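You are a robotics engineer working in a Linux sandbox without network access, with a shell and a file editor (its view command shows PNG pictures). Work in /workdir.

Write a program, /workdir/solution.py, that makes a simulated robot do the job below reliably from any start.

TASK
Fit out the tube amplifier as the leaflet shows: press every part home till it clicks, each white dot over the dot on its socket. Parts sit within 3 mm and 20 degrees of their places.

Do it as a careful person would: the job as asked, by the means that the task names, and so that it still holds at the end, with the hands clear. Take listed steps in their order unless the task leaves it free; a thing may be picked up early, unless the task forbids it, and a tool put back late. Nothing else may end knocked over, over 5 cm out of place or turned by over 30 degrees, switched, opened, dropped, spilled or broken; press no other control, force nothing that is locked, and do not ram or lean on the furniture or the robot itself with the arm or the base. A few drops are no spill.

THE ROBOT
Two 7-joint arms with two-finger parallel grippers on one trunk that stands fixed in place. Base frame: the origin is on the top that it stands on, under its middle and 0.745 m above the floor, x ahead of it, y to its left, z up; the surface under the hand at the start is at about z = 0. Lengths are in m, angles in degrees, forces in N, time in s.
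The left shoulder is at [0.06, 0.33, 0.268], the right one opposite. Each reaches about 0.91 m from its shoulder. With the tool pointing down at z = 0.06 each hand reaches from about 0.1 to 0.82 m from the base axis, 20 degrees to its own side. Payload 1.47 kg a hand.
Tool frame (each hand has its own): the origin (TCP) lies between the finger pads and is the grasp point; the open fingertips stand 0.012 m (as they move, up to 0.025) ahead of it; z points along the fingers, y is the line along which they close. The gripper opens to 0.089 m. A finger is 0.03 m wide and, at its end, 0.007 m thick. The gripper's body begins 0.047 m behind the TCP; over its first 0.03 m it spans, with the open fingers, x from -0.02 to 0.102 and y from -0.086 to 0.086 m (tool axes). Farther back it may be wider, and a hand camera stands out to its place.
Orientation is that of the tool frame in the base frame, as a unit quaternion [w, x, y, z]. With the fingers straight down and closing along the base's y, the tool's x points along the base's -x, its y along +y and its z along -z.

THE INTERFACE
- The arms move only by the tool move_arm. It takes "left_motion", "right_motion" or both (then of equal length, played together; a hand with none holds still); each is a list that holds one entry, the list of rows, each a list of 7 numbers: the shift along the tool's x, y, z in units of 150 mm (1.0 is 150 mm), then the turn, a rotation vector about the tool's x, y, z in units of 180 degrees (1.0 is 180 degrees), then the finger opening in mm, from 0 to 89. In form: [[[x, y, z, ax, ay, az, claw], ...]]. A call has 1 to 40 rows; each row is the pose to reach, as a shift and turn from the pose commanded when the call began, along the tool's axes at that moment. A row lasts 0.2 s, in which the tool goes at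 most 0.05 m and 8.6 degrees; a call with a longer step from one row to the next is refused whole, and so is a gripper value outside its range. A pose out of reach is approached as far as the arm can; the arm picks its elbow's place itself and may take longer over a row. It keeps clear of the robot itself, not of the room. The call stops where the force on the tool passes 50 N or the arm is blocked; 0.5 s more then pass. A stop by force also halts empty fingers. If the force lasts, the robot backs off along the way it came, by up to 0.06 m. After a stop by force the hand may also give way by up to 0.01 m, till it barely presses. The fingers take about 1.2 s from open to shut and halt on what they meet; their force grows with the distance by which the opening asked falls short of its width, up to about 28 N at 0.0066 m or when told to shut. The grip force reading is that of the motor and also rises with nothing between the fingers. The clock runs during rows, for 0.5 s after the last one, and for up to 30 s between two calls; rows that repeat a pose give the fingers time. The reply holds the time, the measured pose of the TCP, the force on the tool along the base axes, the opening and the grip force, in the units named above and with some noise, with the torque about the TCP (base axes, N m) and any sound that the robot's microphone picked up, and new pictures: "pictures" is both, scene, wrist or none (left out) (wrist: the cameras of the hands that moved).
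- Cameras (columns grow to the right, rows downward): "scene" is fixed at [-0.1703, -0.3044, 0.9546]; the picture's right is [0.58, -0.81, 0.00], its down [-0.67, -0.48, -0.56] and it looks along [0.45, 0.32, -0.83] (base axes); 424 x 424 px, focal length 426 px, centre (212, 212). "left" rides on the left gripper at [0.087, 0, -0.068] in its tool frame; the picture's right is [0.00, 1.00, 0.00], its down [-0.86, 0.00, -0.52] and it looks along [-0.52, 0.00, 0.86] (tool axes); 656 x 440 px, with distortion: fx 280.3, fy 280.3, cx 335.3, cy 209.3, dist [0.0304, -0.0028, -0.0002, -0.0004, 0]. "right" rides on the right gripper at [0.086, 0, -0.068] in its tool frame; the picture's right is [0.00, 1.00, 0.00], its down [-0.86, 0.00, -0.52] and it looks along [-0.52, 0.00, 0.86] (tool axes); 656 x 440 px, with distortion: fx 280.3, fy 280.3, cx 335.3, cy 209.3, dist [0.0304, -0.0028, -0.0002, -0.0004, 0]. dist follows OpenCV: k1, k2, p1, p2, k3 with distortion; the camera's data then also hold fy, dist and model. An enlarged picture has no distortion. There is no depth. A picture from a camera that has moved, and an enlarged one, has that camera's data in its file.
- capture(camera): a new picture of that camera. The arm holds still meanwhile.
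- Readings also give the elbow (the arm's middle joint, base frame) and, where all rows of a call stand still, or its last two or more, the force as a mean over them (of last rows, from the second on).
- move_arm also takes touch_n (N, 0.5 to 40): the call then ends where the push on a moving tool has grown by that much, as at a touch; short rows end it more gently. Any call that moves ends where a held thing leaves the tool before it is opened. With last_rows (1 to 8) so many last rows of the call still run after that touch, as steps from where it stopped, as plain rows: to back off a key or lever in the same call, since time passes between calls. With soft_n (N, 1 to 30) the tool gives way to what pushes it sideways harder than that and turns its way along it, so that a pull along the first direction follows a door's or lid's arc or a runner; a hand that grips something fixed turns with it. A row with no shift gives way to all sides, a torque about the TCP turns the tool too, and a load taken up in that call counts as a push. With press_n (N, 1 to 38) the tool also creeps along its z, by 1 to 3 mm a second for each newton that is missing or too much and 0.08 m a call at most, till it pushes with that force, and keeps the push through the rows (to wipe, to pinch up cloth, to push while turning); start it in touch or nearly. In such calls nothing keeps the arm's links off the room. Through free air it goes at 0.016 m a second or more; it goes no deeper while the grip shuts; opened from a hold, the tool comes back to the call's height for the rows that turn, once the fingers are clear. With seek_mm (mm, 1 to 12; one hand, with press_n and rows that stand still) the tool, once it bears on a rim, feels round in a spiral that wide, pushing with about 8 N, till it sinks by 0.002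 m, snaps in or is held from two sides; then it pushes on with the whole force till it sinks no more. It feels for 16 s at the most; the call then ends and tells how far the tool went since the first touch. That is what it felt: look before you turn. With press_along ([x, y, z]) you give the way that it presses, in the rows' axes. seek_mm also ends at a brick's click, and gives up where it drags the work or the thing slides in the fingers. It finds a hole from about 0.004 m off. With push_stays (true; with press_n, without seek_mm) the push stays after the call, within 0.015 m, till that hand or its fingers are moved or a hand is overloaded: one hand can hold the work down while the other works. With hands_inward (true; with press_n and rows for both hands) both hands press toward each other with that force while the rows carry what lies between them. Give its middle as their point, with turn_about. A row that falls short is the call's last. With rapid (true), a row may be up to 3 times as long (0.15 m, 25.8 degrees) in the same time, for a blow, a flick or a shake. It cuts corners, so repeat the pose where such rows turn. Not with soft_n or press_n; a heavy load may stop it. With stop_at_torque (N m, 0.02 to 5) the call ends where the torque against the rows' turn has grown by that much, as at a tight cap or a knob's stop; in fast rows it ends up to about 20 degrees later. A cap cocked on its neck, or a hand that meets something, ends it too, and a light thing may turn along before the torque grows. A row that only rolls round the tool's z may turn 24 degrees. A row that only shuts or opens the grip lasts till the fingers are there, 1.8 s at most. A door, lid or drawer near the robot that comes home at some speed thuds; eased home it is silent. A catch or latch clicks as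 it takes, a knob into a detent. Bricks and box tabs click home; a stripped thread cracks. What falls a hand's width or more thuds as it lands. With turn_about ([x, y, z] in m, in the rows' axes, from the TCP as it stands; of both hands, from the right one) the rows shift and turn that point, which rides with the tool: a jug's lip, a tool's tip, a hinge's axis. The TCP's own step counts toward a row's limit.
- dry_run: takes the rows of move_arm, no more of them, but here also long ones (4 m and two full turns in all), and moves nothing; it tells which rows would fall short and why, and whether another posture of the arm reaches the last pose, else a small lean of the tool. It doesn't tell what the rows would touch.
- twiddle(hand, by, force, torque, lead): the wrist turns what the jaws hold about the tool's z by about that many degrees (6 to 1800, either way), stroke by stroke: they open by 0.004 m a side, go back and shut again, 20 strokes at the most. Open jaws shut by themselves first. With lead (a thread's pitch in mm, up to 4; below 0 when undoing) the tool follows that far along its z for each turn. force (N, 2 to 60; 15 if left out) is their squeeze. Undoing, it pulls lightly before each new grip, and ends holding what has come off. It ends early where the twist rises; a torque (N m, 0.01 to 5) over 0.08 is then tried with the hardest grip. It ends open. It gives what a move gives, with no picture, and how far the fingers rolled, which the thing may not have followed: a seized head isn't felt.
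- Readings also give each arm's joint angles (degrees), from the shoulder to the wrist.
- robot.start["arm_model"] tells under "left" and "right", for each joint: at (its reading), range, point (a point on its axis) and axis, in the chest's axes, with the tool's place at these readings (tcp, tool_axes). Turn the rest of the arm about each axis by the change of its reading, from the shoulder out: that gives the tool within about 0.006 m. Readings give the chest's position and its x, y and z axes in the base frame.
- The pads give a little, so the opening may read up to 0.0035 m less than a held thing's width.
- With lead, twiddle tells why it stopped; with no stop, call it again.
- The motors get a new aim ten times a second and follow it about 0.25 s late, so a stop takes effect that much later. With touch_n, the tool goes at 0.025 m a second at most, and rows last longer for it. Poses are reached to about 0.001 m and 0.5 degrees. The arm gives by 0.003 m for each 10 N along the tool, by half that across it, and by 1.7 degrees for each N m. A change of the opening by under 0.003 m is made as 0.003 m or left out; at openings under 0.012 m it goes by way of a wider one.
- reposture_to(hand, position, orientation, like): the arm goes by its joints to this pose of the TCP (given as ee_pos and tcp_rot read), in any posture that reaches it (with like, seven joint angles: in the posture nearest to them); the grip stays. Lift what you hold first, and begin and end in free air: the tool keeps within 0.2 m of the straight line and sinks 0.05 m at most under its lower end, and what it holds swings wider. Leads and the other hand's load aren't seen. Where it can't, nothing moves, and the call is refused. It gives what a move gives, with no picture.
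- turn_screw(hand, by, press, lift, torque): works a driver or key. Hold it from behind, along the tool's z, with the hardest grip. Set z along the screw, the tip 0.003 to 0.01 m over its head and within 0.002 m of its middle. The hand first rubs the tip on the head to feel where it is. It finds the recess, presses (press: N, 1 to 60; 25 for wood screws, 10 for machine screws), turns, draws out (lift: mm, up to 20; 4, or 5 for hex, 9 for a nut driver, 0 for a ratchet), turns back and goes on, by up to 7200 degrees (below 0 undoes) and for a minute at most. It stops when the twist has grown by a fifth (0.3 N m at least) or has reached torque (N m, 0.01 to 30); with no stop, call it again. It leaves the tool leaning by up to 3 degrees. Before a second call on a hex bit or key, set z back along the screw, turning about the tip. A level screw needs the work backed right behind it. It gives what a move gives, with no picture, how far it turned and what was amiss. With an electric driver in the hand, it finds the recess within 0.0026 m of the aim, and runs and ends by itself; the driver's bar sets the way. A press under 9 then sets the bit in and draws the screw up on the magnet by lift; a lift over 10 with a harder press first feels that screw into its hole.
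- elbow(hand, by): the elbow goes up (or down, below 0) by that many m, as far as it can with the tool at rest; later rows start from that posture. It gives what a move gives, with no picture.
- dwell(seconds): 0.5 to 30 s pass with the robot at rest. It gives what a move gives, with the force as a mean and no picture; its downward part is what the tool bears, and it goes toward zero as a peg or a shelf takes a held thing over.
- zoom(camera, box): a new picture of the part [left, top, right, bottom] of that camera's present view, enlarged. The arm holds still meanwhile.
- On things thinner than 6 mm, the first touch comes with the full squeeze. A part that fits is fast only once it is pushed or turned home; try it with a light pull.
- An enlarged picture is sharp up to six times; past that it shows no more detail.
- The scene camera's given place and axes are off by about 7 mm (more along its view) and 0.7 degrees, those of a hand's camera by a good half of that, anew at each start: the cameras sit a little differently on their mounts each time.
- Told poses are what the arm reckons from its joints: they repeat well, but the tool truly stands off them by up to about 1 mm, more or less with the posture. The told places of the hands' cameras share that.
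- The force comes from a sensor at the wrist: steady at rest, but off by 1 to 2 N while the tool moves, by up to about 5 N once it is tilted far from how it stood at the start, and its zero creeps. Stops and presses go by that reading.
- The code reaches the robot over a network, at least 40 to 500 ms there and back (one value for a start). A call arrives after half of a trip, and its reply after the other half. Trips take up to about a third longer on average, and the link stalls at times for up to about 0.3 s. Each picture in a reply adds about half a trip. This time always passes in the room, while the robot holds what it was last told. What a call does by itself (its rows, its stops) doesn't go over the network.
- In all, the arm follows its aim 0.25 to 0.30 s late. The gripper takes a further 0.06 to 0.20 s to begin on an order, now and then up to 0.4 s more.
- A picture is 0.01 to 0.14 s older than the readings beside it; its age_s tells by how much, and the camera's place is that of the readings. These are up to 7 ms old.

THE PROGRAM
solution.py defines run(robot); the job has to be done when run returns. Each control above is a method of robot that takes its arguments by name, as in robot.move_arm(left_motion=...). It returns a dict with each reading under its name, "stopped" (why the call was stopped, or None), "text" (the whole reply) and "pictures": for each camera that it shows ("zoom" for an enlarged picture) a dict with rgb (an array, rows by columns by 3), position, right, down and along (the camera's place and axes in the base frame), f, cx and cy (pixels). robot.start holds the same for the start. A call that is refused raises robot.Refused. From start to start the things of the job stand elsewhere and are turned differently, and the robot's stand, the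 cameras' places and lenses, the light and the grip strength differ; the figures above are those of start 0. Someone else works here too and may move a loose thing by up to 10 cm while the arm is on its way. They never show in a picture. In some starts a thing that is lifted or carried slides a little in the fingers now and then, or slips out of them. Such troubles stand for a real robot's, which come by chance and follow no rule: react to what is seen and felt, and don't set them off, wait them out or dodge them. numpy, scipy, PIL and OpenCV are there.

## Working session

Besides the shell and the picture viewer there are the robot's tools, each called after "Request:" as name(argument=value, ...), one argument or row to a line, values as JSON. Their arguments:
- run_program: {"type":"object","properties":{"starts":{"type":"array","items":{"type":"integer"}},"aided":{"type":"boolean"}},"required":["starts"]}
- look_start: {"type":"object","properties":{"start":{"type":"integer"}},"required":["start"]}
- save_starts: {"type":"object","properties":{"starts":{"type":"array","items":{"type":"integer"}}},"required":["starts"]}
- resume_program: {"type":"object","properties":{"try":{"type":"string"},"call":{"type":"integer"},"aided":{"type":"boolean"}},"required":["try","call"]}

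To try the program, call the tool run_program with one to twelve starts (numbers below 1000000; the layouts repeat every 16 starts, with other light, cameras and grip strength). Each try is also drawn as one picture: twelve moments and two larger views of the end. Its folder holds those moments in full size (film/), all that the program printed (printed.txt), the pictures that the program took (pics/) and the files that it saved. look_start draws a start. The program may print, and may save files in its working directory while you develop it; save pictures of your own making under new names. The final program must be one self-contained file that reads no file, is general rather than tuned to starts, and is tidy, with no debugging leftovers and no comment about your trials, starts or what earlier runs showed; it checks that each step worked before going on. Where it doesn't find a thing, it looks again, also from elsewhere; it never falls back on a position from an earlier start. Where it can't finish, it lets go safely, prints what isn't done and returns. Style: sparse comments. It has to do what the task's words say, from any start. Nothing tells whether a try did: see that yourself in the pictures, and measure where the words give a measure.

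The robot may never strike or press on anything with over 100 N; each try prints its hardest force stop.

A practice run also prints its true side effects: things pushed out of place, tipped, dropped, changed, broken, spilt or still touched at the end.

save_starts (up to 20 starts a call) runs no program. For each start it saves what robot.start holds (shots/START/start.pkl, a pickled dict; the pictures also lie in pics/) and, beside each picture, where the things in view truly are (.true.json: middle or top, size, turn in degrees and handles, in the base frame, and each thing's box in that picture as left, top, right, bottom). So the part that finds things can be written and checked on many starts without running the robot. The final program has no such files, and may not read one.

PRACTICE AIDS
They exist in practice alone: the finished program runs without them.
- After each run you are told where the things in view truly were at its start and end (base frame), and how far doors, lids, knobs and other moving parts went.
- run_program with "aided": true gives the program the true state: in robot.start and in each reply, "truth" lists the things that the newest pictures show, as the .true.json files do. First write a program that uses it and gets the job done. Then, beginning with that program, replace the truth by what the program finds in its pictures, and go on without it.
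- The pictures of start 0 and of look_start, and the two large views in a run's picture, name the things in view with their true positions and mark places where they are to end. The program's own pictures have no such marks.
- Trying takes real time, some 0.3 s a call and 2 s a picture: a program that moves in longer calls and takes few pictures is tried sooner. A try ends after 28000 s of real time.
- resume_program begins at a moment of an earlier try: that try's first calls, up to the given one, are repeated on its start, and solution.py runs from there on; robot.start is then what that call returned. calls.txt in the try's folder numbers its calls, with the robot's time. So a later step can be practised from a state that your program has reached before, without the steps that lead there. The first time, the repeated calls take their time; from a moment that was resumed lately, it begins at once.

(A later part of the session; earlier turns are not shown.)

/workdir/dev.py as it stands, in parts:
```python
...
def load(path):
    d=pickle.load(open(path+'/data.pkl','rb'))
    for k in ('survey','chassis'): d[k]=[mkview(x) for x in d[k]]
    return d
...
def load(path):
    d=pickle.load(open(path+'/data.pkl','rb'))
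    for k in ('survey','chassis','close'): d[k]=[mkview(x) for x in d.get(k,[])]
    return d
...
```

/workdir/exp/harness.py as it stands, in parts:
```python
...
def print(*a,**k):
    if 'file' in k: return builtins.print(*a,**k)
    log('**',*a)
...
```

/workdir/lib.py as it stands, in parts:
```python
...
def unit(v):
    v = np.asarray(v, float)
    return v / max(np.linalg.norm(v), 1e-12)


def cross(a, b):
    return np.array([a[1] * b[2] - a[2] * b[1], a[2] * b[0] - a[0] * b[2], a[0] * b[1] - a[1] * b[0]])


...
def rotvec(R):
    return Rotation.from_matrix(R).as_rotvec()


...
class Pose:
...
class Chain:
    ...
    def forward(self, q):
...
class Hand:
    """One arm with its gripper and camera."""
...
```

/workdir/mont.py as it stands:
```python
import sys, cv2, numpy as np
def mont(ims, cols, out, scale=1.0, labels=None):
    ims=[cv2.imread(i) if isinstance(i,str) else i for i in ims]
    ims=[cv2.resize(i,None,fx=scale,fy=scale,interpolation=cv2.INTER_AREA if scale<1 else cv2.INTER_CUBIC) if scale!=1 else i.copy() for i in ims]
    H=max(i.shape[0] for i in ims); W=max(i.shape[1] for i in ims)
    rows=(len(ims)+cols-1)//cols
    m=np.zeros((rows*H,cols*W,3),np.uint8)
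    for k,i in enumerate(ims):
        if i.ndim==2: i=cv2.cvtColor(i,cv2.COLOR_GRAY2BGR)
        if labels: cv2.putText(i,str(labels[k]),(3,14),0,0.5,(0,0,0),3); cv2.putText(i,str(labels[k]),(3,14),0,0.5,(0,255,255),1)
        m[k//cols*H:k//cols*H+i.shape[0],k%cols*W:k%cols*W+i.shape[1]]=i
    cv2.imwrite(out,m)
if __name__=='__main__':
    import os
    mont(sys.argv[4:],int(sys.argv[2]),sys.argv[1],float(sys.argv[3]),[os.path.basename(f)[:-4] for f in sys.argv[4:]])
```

Request:
run_program(
  starts=[0,3],
  aided=true,
)

```text
start 0: the program ran to its end; ended at 351 s after 257 calls; force stops 0; side effects: none; picture: runs/031_start0/film.png
truly, at the start (base frame, m): tube amplifier chassis middle [0.297, 0.159, 0.059], turned 177.0 degrees; black power tube middle [0.42, 0.554, 0.06], turned -82.0 degrees; black power tube middle [0.37, 0.578, 0.024], turned 15.0 degrees; black power tube middle [0.42, 0.422, 0.06], turned -60.0 degrees; black power tube middle [0.263, 0.341, 0.026], turned -132.0 degrees; brown rectifier tube middle [0.266, 0.47, 0.029], turned 137.0 degrees; blue capacitor middle [0.276, 0.557, 0.026], turned 54.0 degrees; blue capacitor middle [0.36, 0.291, 0.016], turned -73.0 degrees; small radio tube middle [0.347, -0.285, 0.02], turned -171.0 degrees; tube shield middle [0.331, -0.05, 0.024], turned -7.0 degrees; small radio tube middle [0.367, -0.119, 0.021], turned 121.0 degrees; tube shield middle [0.464, -0.132, 0.024], turned 8.0 degrees; small radio tube middle [0.285, -0.13, 0.021], turned 150.0 degrees; tube shield middle [0.572, -0.269, 0.014], turned 2.0 degrees; amplifier knob middle [0.22, -0.156, 0.019], turned -129.0 degrees; amplifier knob middle [0.271, -0.028, 0.019], turned -24.0 degrees
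truly, at the end (base frame, m): tube amplifier chassis middle [0.297, 0.159, 0.059], turned 177.0 degrees; black power tube middle [0.42, 0.554, 0.06], turned -82.0 degrees; black power tube middle [0.37, 0.578, 0.024], turned 15.0 degrees; black power tube middle [0.42, 0.422, 0.06], turned -60.0 degrees; black power tube middle [0.263, 0.341, 0.026], turned -132.0 degrees; brown rectifier tube middle [0.266, 0.47, 0.029], turned 137.0 degrees; blue capacitor middle [0.276, 0.557, 0.026], turned 54.0 degrees; blue capacitor middle [0.36, 0.291, 0.016], turned -73.0 degrees; tube shield middle [0.41, -0.06, 0.024], turned -8.0 degrees; small radio tube middle [0.406, -0.115, 0.021], turned 122.0 degrees; small radio tube middle [0.312, -0.128, 0.021], turned 150.0 degrees; amplifier knob middle [0.259, -0.167, 0.019], turned -127.0 degrees; amplifier knob middle [0.311, -0.037, 0.019], turned -22.0 degrees; pilot lamp jewel middle [0.197, 0.479, 0.019], turned -167.0 degrees; second tube amplifier parts board middle [0.382, -0.163, 0.011], turned -89.0 degrees; first tube amplifier parts board middle [0.335, 0.455, 0.011], turned -90.0 degrees
t 351.0

start 3: the program ran to its end; ended at 329 s after 257 calls; force stops 0; side effects: none; picture: runs/031_start3/film.png
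truly, at the start (base frame, m): tube amplifier chassis middle [0.309, 0.107, 0.059], turned 8.0 degrees; black power tube middle [0.457, 0.534, 0.025], turned 142.0 degrees; black power tube middle [0.469, 0.44, 0.025], turned 144.0 degrees; black power tube middle [0.42, 0.372, 0.06], turned -60.0 degrees; black power tube middle [0.416, 0.304, 0.037], turned -86.0 degrees; brown rectifier tube middle [0.287, 0.419, 0.029], turned -29.0 degrees; blue capacitor middle [0.377, 0.433, 0.027], turned 174.0 degrees; blue capacitor middle [0.293, 0.289, 0.027], turned 56.0 degrees; small radio tube middle [0.319, -0.316, 0.021], turned 69.0 degrees; tube shield middle [0.396, -0.062, 0.019], turned -149.0 degrees; small radio tube middle [0.484, -0.145, 0.017], turned 39.0 degrees; tube shield middle [0.299, -0.213, 0.024], turned -67.0 degrees; small radio tube middle [0.317, -0.272, 0.021], turned 128.0 degrees; tube shield middle [0.364, -0.25, 0.024], turned 172.0 degrees; amplifier knob middle [0.176, -0.189, 0.009], turned -145.0 degrees; amplifier knob middle [0.216, -0.072, 0.012], turned 0.0 degrees
truly, at the end (base frame, m): tube amplifier chassis middle [0.309, 0.107, 0.059], turned 8.0 degrees; black power tube middle [0.457, 0.534, 0.025], turned 142.0 degrees; black power tube middle [0.469, 0.44, 0.025], turned 144.0 degrees; black power tube middle [0.42, 0.372, 0.06], turned -60.0 degrees; black power tube middle [0.416, 0.304, 0.037], turned -86.0 degrees; brown rectifier tube middle [0.287, 0.419, 0.029], turned -29.0 degrees; blue capacitor middle [0.377, 0.433, 0.027], turned 174.0 degrees; blue capacitor middle [0.293, 0.289, 0.027], turned 56.0 degrees; small radio tube middle [0.339, -0.331, 0.021], turned -121.0 degrees; tube shield middle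 [0.45, -0.012, 0.014], turned 46.0 degrees; tube shield middle [0.329, -0.205, 0.024], turned 114.0 degrees; small radio tube middle [0.343, -0.259, 0.021], turned 129.0 degrees; tube shield middle [0.396, -0.244, 0.024], turned 173.0 degrees; amplifier knob middle [0.216, -0.072, 0.012], turned 0.0 degrees; pilot lamp jewel middle [0.141, 0.42, 0.009], turned 140.0 degrees; second tube amplifier parts board middle [0.368, -0.216, 0.011], turned -87.0 degrees
t 328.6
```

```bash
cd /workdir && export OMP_NUM_THREADS=1 && sed -n 1,32p runs/031_start0/log.txt | cut -c1-200; cat > tmp/comp.py <<'E'
import sys; sys.path.insert(0,'/workdir')
from rv import *
import collections
def moves(run):
    out=[]; f=open(f'/workdir/runs/{run}/moves.pkl','rb')
    while True:
        try: out.append(pickle.load(f))
        except Exception: return out
def toolof(m): w,x,y,z=m['rot']; return Pose(np.array(m['p']),Rotation.from_quat([x,y,z,w]).as_matrix())
if __name__=='__main__':
  G=collections.defaultdict(list)
  for m in moves('031_start0'):
    if m['tag']: G[m['tag']].append(m)
  for k in [('left',1),('left',2),('right',1)]:
    print(k,G[k][0]['q'])
    for m in G[k]:
        T=toolof(m); A=Pose(*m['goal']); print((A.p-G[k][0]['goal'][0])*1000,'d',(T.p-A.p)*1000,'r',np.degrees(rotvec(T.R@A.R.T)),'F',m['F'],'M',m['M'],m['stopped'] or '')
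E
python3 tmp/comp.py
```

```text
[0 0s] survey
[38 58s]     found [1, 4, 2, 3, 3, 3, 1] fix [(0, np.float64(0.94)), (2, np.float64(0.94)), (1, np.float64(0.93)), (3, np.float64(0.8))] trim [[2.5, 1.6, -6.2], [3.3, 3.9, -3.7]]
[46 77s] time_s: 77.4
left_ee_pos: [0.219, -0.0691, 0.034]
left_tcp_rot: [-0.003, 0.91, -0.415, 0.0]
left_contact_force: [-2.5, 6.0, 14.4]
left_moment: [0.22, 0.08, 0.0]
left_grip_width: 0.0
left_grip_force: 21.4
left_joint angles: [64.2, 13.3, 4.1, 137.3, -2.3, 29.6, 21.0]
left_elbow: [0.108, 0.2222, 0.5411]
right_ee_pos: [0.3435, -0.5675, 0.3397]
right_tcp_rot: [0.001, 0.94, -0.342, 0.001]
right_contact_force: [0.5, 0.3, -0.3]
right_moment: [-0.03, 0.07, 0.0]
right_grip_width: 0.0888
right_grip_force: 0.0
right_joint angles: [-38.2, -21.2, -1.4, 119.7, -0.6, 81.3, 0.6]
right_elbow: [0.0141, -0.296, 0.5601]
left joints allow a turn about the tool's z of: [240.0, -190.0]
chest position: [0.0, -0.0, 0.2681]
chest axes: [[1.0, 0.0, 0.0001], [0.0, 1.0, 0.0], [-0.0001, 0.0, 1.0]]
[156 222s] time_s: 222.1
left_ee_pos: [0.3438, 0.5674, 0.3398]
left_tcp_rot: [0.001, -0.675, 0.738, 0.001]
left_contact_force: [0.6, -0.6, -0.4]
left_moment: [0.09, 0.09, -0.01]
left_grip_width: 0.0
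left_grip_force: 23.4
left_joint angles: [-39.6, -21.1, -0.2, 119.6, -0.2, 81.5, -134.9]
left_elbow: [0.016, 0.294, 0.5601]
right_ee_pos: [0.2992, -0.2554, 0.034]
('left', 1) [64.2, 11.7, 4.1, 137.2, -2.0, 31.3, 20.7]
[0. 0. 0.] d [0.2 0.  0.3] r [ 0.2 -0.2  0.2] F [0.2, -0.3, 0.0] M [0.06, 0.03, 0.01] 
[  0.   0. -10.] d [0.3 0.  0. ] r [ 0.2 -0.2  0.2] F [0.0, -0.6, -0.1] M [0.1, 0.0, 0.0] 
[  0.   0. -13.] d [0.1 0.2 2.7] r [ 0.2 -0.2  0.2] F [-1.2, 2.6, 7.1] M [0.14, 0.05, -0.01] 
[  0.   0. -16.] d [0.1 0.2 5.7] r [ 0.3 -0.1  0.2] F [-2.5, 6.0, 14.4] M [0.22, 0.08, 0.0] 
[  0.   0. -19.] d [0.1 0.1 8.7] r [ 0.3 -0.1  0.2] F [-3.8, 9.2, 21.5] M [0.29, 0.08, 0.0] 
[  0.   0. -22.] d [ 0.1  0.1 11.7] r [ 0.3 -0.1  0.2] F [-4.7, 12.5, 28.8] M [0.39, 0.12, 0.0] 
[  2.   0. -22.] d [ 1.3 -6.2 11.8] r [-0.3 -0.1  0.1] F [0.0, -0.2, 21.4] M [0.35, 0.26, 0.05] 
[  4.   0. -22.] d [-0.6 -6.2 11.8] r [-0.3 -0.   0.1] F [-4.6, 0.7, 22.5] M [0.32, 0.32, 0.14] 
[  0.   0. -22.] d [ 3.2 -6.1 11.9] r [-0.4 -0.4  0.1] F [2.2, -0.8, 20.3] M [0.3, 0.18, -0.02] 
[ -3.   0. -22.] d [ 6.2 -6.1 11.9] r [-0.5 -0.5  0.1] F [5.7, -0.4, 19.5] M [0.29, 0.1, -0.1] 
[  0.   3. -22.] d [ 3.2 -8.9 12. ] r [-1.  -0.4  0.2] F [1.9, -5.9, 16.8] M [0.16, 0.16, 0.05] 
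[  0.  -3. -22.] d [ 3.3 -3.3 11.8] r [ 0.  -0.3  0.2] F [1.6, 5.6, 23.7] M [0.43, 0.16, -0.07] 
[  0.   0. -22.] d [ 3.2 -6.1 11.9] r [-0.4 -0.3  0.2] F [2.2, -0.6, 20.5] M [0.31, 0.17, -0.02] 
[  0.   0. -15.] d [ 1.8 -3.8  5.1] r [-0.4 -0.4  0.2] F [2.7, -3.3, 6.3] M [0.09, 0.06, 0.0] 
[0. 0. 0.] d [-0.4  0.2  0.2] r [ 0.2 -0.2  0.2] F [0.5, -0.8, -0.3] M [0.12, 0.07, 0.0] 
('left', 2) [60.6, 9.5, 5.3, 140.4, -1.9, 30.3, 46.6]
[0. 0. 0.] d [0.1 0.2 0. ] r [ 0.1 -0.  -0. ] F [0.0, -0.9, 0.3] M [0.13, -0.01, 0.0] 
[  0.   0. -10.] d [ 0.4 -0.4  0. ] r [ 0.1 -0.  -0. ] F [0.3, -1.0, -0.3] M [0.14, 0.03, 0.0] 
[  0.   0. -13.] d [ 0.3 -0.3  2.8] r [ 0.1 -0.  -0.1] F [-1.2, 1.9, 7.1] M [0.22, 0.06, 0.01] 
[  0.   0. -16.] d [ 0.3 -0.3  5.8] r [ 0.2 -0.  -0.1] F [-2.5, 5.2, 14.5] M [0.3, 0.11, 0.01] 
[  0.   0. -19.] d [ 0.3 -0.3  8.8] r [ 0.2 -0.  -0.1] F [-4.1, 8.5, 22.0] M [0.37, 0.13, 0.01] 
[  0.   0. -22.] d [ 0.3 -0.3 11.8] r [ 0.2 -0.  -0.1] F [-5.5, 11.7, 29.4] M [0.44, 0.15, 0.01] 
[  2.   0. -22.] d [ 2.9 -5.6 11.6] r [-0.6  0.1 -0.1] F [0.4, -0.3, 20.9] M [0.26, 0.23, -0.05] 
[  4.   0. -22.] d [ 0.9 -5.5 11.6] r [-0.6  0.1 -0.1] F [-3.4, 0.0, 22.3] M [0.27, 0.29, 0.09] 
[  0.   0. -22.] d [ 4.8 -5.5 11.6] r [-0.6 -0.1 -0.1] F [3.1, -0.2, 20.7] M [0.27, 0.24, -0.09] 
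[ -3.   0. -22.] d [ 7.7 -5.4 11.7] r [-0.7 -0.5  0.1] F [8.9, -0.2, 19.0] M [0.23, 0.08, -0.1] 
[  0.   3. -22.] d [ 4.8 -8.3 11.7] r [-1.  -0.3  0.1] F [3.9, -4.3, 18.1] M [0.15, 0.21, 0.05] 
[  0.  -3. -22.] d [ 4.8 -2.6 11.6] r [-0.1 -0.1  0.1] F [3.8, 5.4, 22.8] M [0.34, 0.28, -0.05] 
[  0.   0. -22.] d [ 4.8 -5.5 11.6] r [-0.5 -0.3 -0. ] F [4.8, 0.9, 20.7] M [0.28, 0.28, -0.03] 
[  0.   0. -15.] d [ 2.6 -3.6  5. ] r [-0.3 -0.3  0.1] F [3.8, -2.5, 6.7] M [0.12, 0.08, 0.01] 
[0. 0. 0.] d [-0.   0.5 -0.3] r [ 0.1 -0.  -0. ] F [0.2, -0.8, -0.1] M [0.13, 0.02, 0.0] 
('right', 1) [4.1, -20.3, 17.2, 172.7, 12.9, 27.3, 163.8]
[0. 0. 0.] d [-0.  -0.3 -0.3] r [0.  0.  0.2] F [0.4, 0.4, -0.1] M [-0.05, 0.06, 0.01] 
[  0.   0. -10.] d [ 0.1 -0.3  0.1] r [0.  0.  0.2] F [0.6, -0.1, -0.2] M [0.03, 0.1, 0.01] 
[  0.   0. -13.] d [ 0.3 -0.3  2.7] r [0.  0.  0.2] F [-2.8, -1.1, 8.8] M [0.02, 0.19, 0.01] 
[  0.   0. -16.] d [ 0.3 -0.3  5.7] r [0.  0.  0.2] F [-7.1, -2.4, 19.1] M [0.0, 0.23, 0.01] 
[  0.   0. -19.] d [ 0.3 -0.3  8.7] r [-0.   0.1  0.2] F [-10.8, -3.9, 28.2] M [0.01, 0.27, 0.01] 
[  0.   0. -22.] d [ 0.3 -0.3 11.6] r [-0.   0.1  0.2] F [-14.3, -5.5, 38.4] M [-0.04, 0.35, 0.02] 
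[  2.   0. -22.] d [-1.7 -0.3 11.6] r [0.1 0.1 0.2] F [-17.6, -4.8, 40.1] M [0.05, 0.34, -0.02] 
[  4.   0. -22.] d [ 7.1  2.7 11.9] r [ 0.1 -0.4  0.3] F [-0.5, 2.4, 28.0] M [-0.15, 0.45, 0.06] 
[  0.   0. -22.] d [10.8  2.6 12.1] r [-0.  -1.1  0.2] F [6.2, -0.1, 23.8] M [-0.1, 0.22, 0.09] 
[ -3.   0. -22.] d [ 7.1  1.8 11.6] r [-0.1 -0.5  0.1] F [0.9, -0.7, 27.7] M [-0.14, 0.4, -0.02] 
[  0.   3. -22.] d [ 4.1 -1.1 11.6] r [-0.4 -0.3  0.1] F [-2.6, -10.7, 32.5] M [-0.31, 0.34, 0.12] 
[  0.  -3. -22.] d [ 4.2  4.6 11.6] r [ 0.4 -0.   0.2] F [-7.1, 7.6, 31.5] M [0.11, 0.44, -0.15] 
[  0.   0. -22.] d [ 4.2  1.7 11.6] r [ 0.  -0.1  0.1] F [-6.5, -0.7, 32.6] M [-0.02, 0.44, -0.03] 
[  0.   0. -15.] d [4.1 1.7 4.7] r [ 0.1 -0.4  0.2] F [1.2, 2.0, 11.1] M [0.0, 0.14, -0.02] 
[0. 0. 0.] d [-0.1  0.5 -0.5] r [ 0.  -0.1  0.2] F [0.5, 0.0, -0.2] M [0.02, 0.07, -0.01] 
```

```bash
cd /workdir && export OMP_NUM_THREADS=1 && cat > tmp/comp2.py <<'E'
from comp import *
np.set_printoptions(precision=3)
A=[];B=[];S=[]
for run,st in(('031_start0',0),('031_start3',3)):
    class Rb: pass
    rb=Rb(); rb.start=pickle.load(open(f'/workdir/shots/{st}/start.pkl','rb')); H={n:Hand(rb,n) for n in('left','right')}
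    G=collections.defaultdict(list)
    for m in moves(run):
        if m['tag']: G[m['tag']].append(m)
    for k,ms in G.items():
        F0=np.mean([np.r_[m['F'],m['M']] for m in (ms[0],ms[-1])],0)
        dev=lambda m:np.r_[toolof(m).p-m['goal'][0],rotvec(toolof(m).R@m['goal'][1].T)]
        d0=np.mean([dev(m) for m in(ms[0],ms[-1])],0)
        for m in ms[2:-1]:
            if m['stopped']: break
            tool,pts,ax=H[k[0]].chain.forward(np.radians(m['q'])); J=np.vstack([np.cross(ax,tool.p-pts).T,ax.T]); W=np.r_[m['F'],m['M']]-F0
            A.append(J*(J.T@W)); B.append(dev(m)-d0); S.append((run,k,W,J))
A=np.array(A);B=np.array(B); w=np.array([1,1,1,.12,.12,.12])
c=np.linalg.lstsq((A*w[:,None]).reshape(-1,7),(B*w).ravel(),rcond=None)[0]; print('stiffness',1/c)
r=B-A@c; print('rms',np.sqrt((r**2).mean(0))*[1e3,1e3,1e3,57,57,57],'of',np.sqrt((B**2).mean(0))*[1e3,1e3,1e3,57,57,57])
np.set_printoptions(precision=2)
for i in range(0,len(S),24): J=S[i][3]; print(S[i][1],((J*c)@J.T)[:,2]*[1e3,1e3,1e3,57,57,57],np.diag((J*c)@J.T)[:2]*1e3)
E
cd tmp && python3 comp2.py
```

```text
stiffness [  395.814   343.407  1580.169 -8320.685    44.301   121.609   -73.649]
rms [1.401 1.324 3.686 0.721 0.706 0.121] of [ 4.544  3.393 10.375  0.432  0.505  0.111]
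('left', 1) [ 0.17 -0.39  0.57 -0.1  -0.04 -0.  ] [0.67 0.64]
('left', 3) [ 0.34 -0.33  0.72 -0.08 -0.08  0.  ] [0.76 0.78]
('left', 5) [ 0.18 -0.38  0.53 -0.09 -0.04 -0.  ] [0.62 0.63]
('right', 1) [ 0.3   0.03  0.21  0.01 -0.07 -0.  ] [0.64 0.19]
('right', 3) [ 0.29  0.15  0.26  0.04 -0.07 -0.  ] [0.55 0.33]
('right', 5) [ 0.26  0.15  0.21  0.04 -0.06  0.  ] [0.52 0.3 ]
('left', 1) [ 0.16 -0.45  0.76 -0.11 -0.04 -0.  ] [0.93 0.67]
('left', 3) [ 0.29 -0.36  0.66 -0.09 -0.07  0.  ] [0.74 0.7 ]
('left', 5) [ 0.3  -0.34  0.63 -0.08 -0.07 -0.  ] [0.73 0.7 ]
('right', 1) [ 0.24  0.22  0.26  0.05 -0.06 -0.  ] [0.46 0.42]
('right', 3) [ 0.26  0.18  0.24  0.04 -0.06 -0.  ] [0.5  0.34]
('right', 5) [ 0.16  0.25  0.19  0.06 -0.04  0.  ] [0.28 0.54]
```

```bash
cd /workdir/tmp && export OMP_NUM_THREADS=1 && cat >> comp2.py <<'E'
print('--- with cartesian terms')
def extra(W): 
    E=np.zeros((6,3)); E[:2,0]=W[:2]; E[2,1]=W[2]; E[3:,2]=W[3:]; return E
A2=np.concatenate([A,np.array([extra(s[2]) for s in S])],2)
c=np.linalg.lstsq((A2*w[:,None]).reshape(-1,10),(B*w).ravel(),rcond=None)[0]; print('stiffness',1/c)
r=B-A2@c; print('rms',np.sqrt((r**2).mean(0))*[1e3,1e3,1e3,57,57,57])
G=collections.defaultdict(list)
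for i,s in enumerate(S): G[s[0],s[1]].append(i)
for k,ii in G.items():
    W=np.array([S[i][2][:3] for i in ii]); C=np.linalg.lstsq(W,B[ii],rcond=None)[0].T; res=B[ii]-W@C.T
    J=S[ii[0]][3]; r=np.cross(J[3:,0],J[:3,0]); e=-unit(r*[1,1,0]); Rr=np.c_[e,np.cross(Z,e),Z]
    print(k[1],len(ii),'r %.2f'%np.linalg.norm(J[:3,0]),(Rr.T@C[:3]@Rr*1e3).ravel(),(Rr.T@C[3:]@Rr*57)[:2].ravel(),'res %.2f'%(1e3*res[:,:3].std()))
E
python3 comp2.py | sed -n '/---/,$p'
```

```text
--- with cartesian terms
stiffness [1329.29 1081.18  722.24  715.16  272.36  751.88  -87.71 6053.05 3791.88   32.46]
rms [0.43 0.37 0.32 0.09 0.12 0.08]
('left', 1) 12 r 0.43 [ 0.67  0.    0.33 -0.03  0.67 -0.01  0.35  0.01  0.56] [-0.01  0.05 -0.01 -0.08 -0.   -0.03] res 0.27
('left', 2) 12 r 0.41 [ 0.68  0.01  0.34 -0.02  0.54 -0.01  0.34  0.03  0.57] [-0.03  0.05 -0.01 -0.08  0.01 -0.03] res 0.25
('left', 3) 12 r 0.49 [ 0.67  0.11  0.36 -0.    0.75  0.    0.39  0.05  0.65] [ 0.07  0.06  0.03 -0.08 -0.03 -0.04] res 0.18
('left', 4) 12 r 0.44 [ 0.63  0.08  0.31 -0.02  0.63 -0.02  0.28 -0.01  0.56] [ 0.04  0.02  0.02 -0.05 -0.01 -0.02] res 0.29
('left', 5) 12 r 0.41 [0.67 0.03 0.31 0.   0.58 0.   0.32 0.   0.56] [ 0.01  0.02  0.01 -0.11 -0.01 -0.05] res 0.23
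('left', 6) 12 r 0.43 [ 0.61  0.02  0.32  0.    0.58 -0.    0.33  0.04  0.55] [-0.01  0.05 -0.01 -0.08 -0.   -0.03] res 0.22
('right', 1) 12 r 0.25 [ 0.68  0.06  0.28 -0.    0.29 -0.    0.3  -0.    0.43] [-0.02  0.04 -0.01 -0.05  0.01 -0.02] res 0.34
('right', 2) 12 r 0.24 [ 0.73 -0.    0.29 -0.02  0.3  -0.    0.31 -0.    0.43] [-0.03  0.03 -0.01 -0.1   0.   -0.03] res 0.21
('right', 3) 12 r 0.28 [ 0.68 -0.03  0.29  0.01  0.3   0.01  0.3  -0.01  0.46] [-0.04  0.03 -0.02 -0.08  0.01 -0.03] res 0.18
('right', 4) 12 r 0.28 [ 0.75  0.03  0.32 -0.06  0.3  -0.02  0.35  0.02  0.47] [-0.    0.04 -0.   -0.11  0.01 -0.06] res 0.33
('right', 5) 12 r 0.24 [ 0.73 -0.03  0.31 -0.01  0.29  0.    0.32  0.    0.44] [-0.03  0.03 -0.01 -0.07  0.02 -0.02] res 0.20
('right', 6) 12 r 0.29 [ 0.72  0.05  0.29 -0.02  0.31 -0.03  0.28 -0.    0.46] [ 0.03  0.03  0.   -0.09 -0.01 -0.03] res 0.29
('left', 1) 12 r 0.50 [ 0.65 -0.01  0.35 -0.02  0.69 -0.04  0.38 -0.04  0.66] [ 0.    0.02 -0.01 -0.1   0.   -0.05] res 0.24
('left', 2) 12 r 0.50 [ 0.61 -0.    0.33 -0.    0.81  0.03  0.37  0.01  0.64] [ 0.    0.07  0.   -0.09  0.   -0.03] res 0.28
('left', 3) 12 r 0.46 [ 0.6   0.06  0.31  0.04  0.71  0.03  0.34 -0.    0.6 ] [-0.03  0.06 -0.01 -0.03  0.01 -0.02] res 0.17
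('left', 4) 12 r 0.46 [0.61 0.1  0.34 0.1  0.8  0.06 0.32 0.04 0.61] [ 0.02  0.02  0.01 -0.04 -0.01 -0.02] res 0.30
('left', 5) 12 r 0.46 [ 0.63  0.01  0.31  0.03  0.75  0.02  0.35 -0.    0.6 ] [-0.02  0.03 -0.01 -0.06  0.02 -0.03] res 0.24
('left', 6) 12 r 0.45 [ 0.63  0.05  0.31  0.09  0.72  0.04  0.26 -0.    0.53] [ 0.01  0.01  0.01 -0.09  0.02 -0.04] res 0.27
('right', 1) 12 r 0.28 [ 0.68  0.01  0.28  0.01  0.31 -0.01  0.3  -0.    0.45] [-0.02  0.05 -0.01 -0.07  0.   -0.02] res 0.24
('right', 2) 12 r 0.31 [ 0.67 -0.03  0.28  0.02  0.34 -0.    0.31 -0.02  0.47] [ 0.03  0.04  0.01 -0.07 -0.01 -0.03] res 0.21
('right', 3) 12 r 0.26 [ 0.75  0.01  0.31 -0.02  0.29 -0.01  0.34 -0.    0.46] [-0.01  0.01  0.   -0.12  0.   -0.04] res 0.18
('right', 4) 12 r 0.36 [ 0.7   0.01  0.32 -0.01  0.47 -0.    0.33 -0.02  0.53] [ 0.01  0.04 -0.   -0.07  0.   -0.03] res 0.20
('right', 5) 12 r 0.25 [ 0.67 -0.03  0.27 -0.02  0.29 -0.02  0.29 -0.01  0.41] [ 0.01  0.05  0.   -0.06 -0.01 -0.02] res 0.21
('right', 6) 12 r 0.32 [0.73 0.01 0.29 0.01 0.36 0.02 0.34 0.   0.48] [-0.    0.01 -0.   -0.11  0.   -0.04] res 0.27
```

```bash
cd /workdir
grep -h "heard" runs/030*/log.txt | sed 's/.*heard://' | sort | uniq -c; for d in runs/030*; do grep -n -B3 -A2 "pop" $d/log.txt | cut -c1-230 | sed "s/^/${d: -2} /" | head -7; done | head -40
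```

```text
     19  pop
    186  snap
      2  thud
81 305-[829 1370s]     recheck [(np.float64(0.98), 300, np.float64(4.5))]
81 306-[829 1370s]     seat left (0, -0.04) try 1 tool x -151 chassis -91 lean 0.1
81 307-[829 1370s]     hover true-est [-0.4 -0.7  0.3] tilt 0 0 yaw 96.0 -151
81 308:[833 1378s]     heard: pop
81 309-[834 1379s]     heard: snap
81 310-[834 1379s]     bear 56.2:0 56.1:3/3 55.4:6 49.7:0
81 --
83 258-[744 1133s] press_home left
83 259-[748 1139s]     seat left (0.055, -0.04) try 1 tool x -72 chassis 8 lean 0.6
83 260-[748 1139s]     hover true-est [-0.2 -0.3  1.6] tilt 0 0 yaw -177.0 -72
83 261:[761 1155s]     heard: pop
83 262-[762 1156s]     heard: snap
83 263-[762 1156s]     bear 56.4:-0 54.4:0 52.5:0 50.7:1 49.2:1 46.9:-0 45.1:2 45.0:7/4 44.9:9/4 44.9:13/6 44.7:16/7 44.6:20/6~1.3 44.5:22/5~1.3
84 310-[881 1230s] press_home left
84 311-[885 1236s]     seat left (0, -0.04) try 1 tool x -54 chassis -174 lean 1.7
84 312-[885 1236s]     hover true-est [ 0.8 -0.5 -1.5] tilt 1 0 yaw -127.0 -54
84 313:[896 1249s]     heard: pop
84 314-[897 1250s]     heard: snap
84 315-[897 1250s]     bear 56.3:-0 54.4:0 52.2:0 50.1:-0 48.8:-0 47.6:2 47.5:7/3 47.4:12/5 47.2:16/6 46.6:19/7~1.5 46.4:21/6~1.3
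84 --
85 237-[660 1032s]     recheck [(np.float64(0.94), 324, np.float64(2.7))]
85 238-[660 1032s]     seat left (0, -0.04) try 1 tool x -171 chassis -92 lean 0.3
85 239-[660 1032s]     hover true-est [-0.1  0.4  0.3] tilt 0 0 yaw 54.0 -172
85 240:[672 1048s]     heard: pop
85 241-[673 1048s]     heard: snap
85 242-[673 1048s]     bear 56.9:0 55.5:3 52.0:0 50.9:0 48.6:-0 47.0:0 45.9:3 45.9:7/3 45.8:10/3 45.7:15/4 45.5:20/6 45.4:23/6
85 --
87 242-[663 1032s]     hover true-est [ 0.4  0.6 -0.3] tilt 1 0 yaw -102.0 -29
87 243-[673 1042s]     heard: snap
87 244-[673 1042s]     bear 56.2:-0 54.8:0 52.3:-0 50.7:0 49.8:3 49.7:7 49.5:10 49.4:14 48.4:19/6
87 245:[674 1043s]     heard: pop
87 246-[674 1043s]     pushed None False [2.1 1.7 0.2]
87 247-[674 1043s]     home true-est [0.9 0.4 0. ] tilt 0 0 yaw -102.0 -90
87 --
88 298-[1021 1342s]     recheck [(np.float64(0.87), 262, np.float64(3.6))]
88 299-[1021 1342s]     seat left (0.055, -0.04) try 1 tool x 175 chassis 180 lean 0.8
88 300-[1021 1342s]     hover true-est [-0.5  0.2  1.3] tilt 1 0 yaw 54.0 160
88 301:[1026 1350s]     heard: pop
88 302-[1027 1351s]     heard: snap
88 303-[1027 1351s]     bear 57.0:1 54.6:1 52.9:1/3 51.0:2 48.6:1
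```

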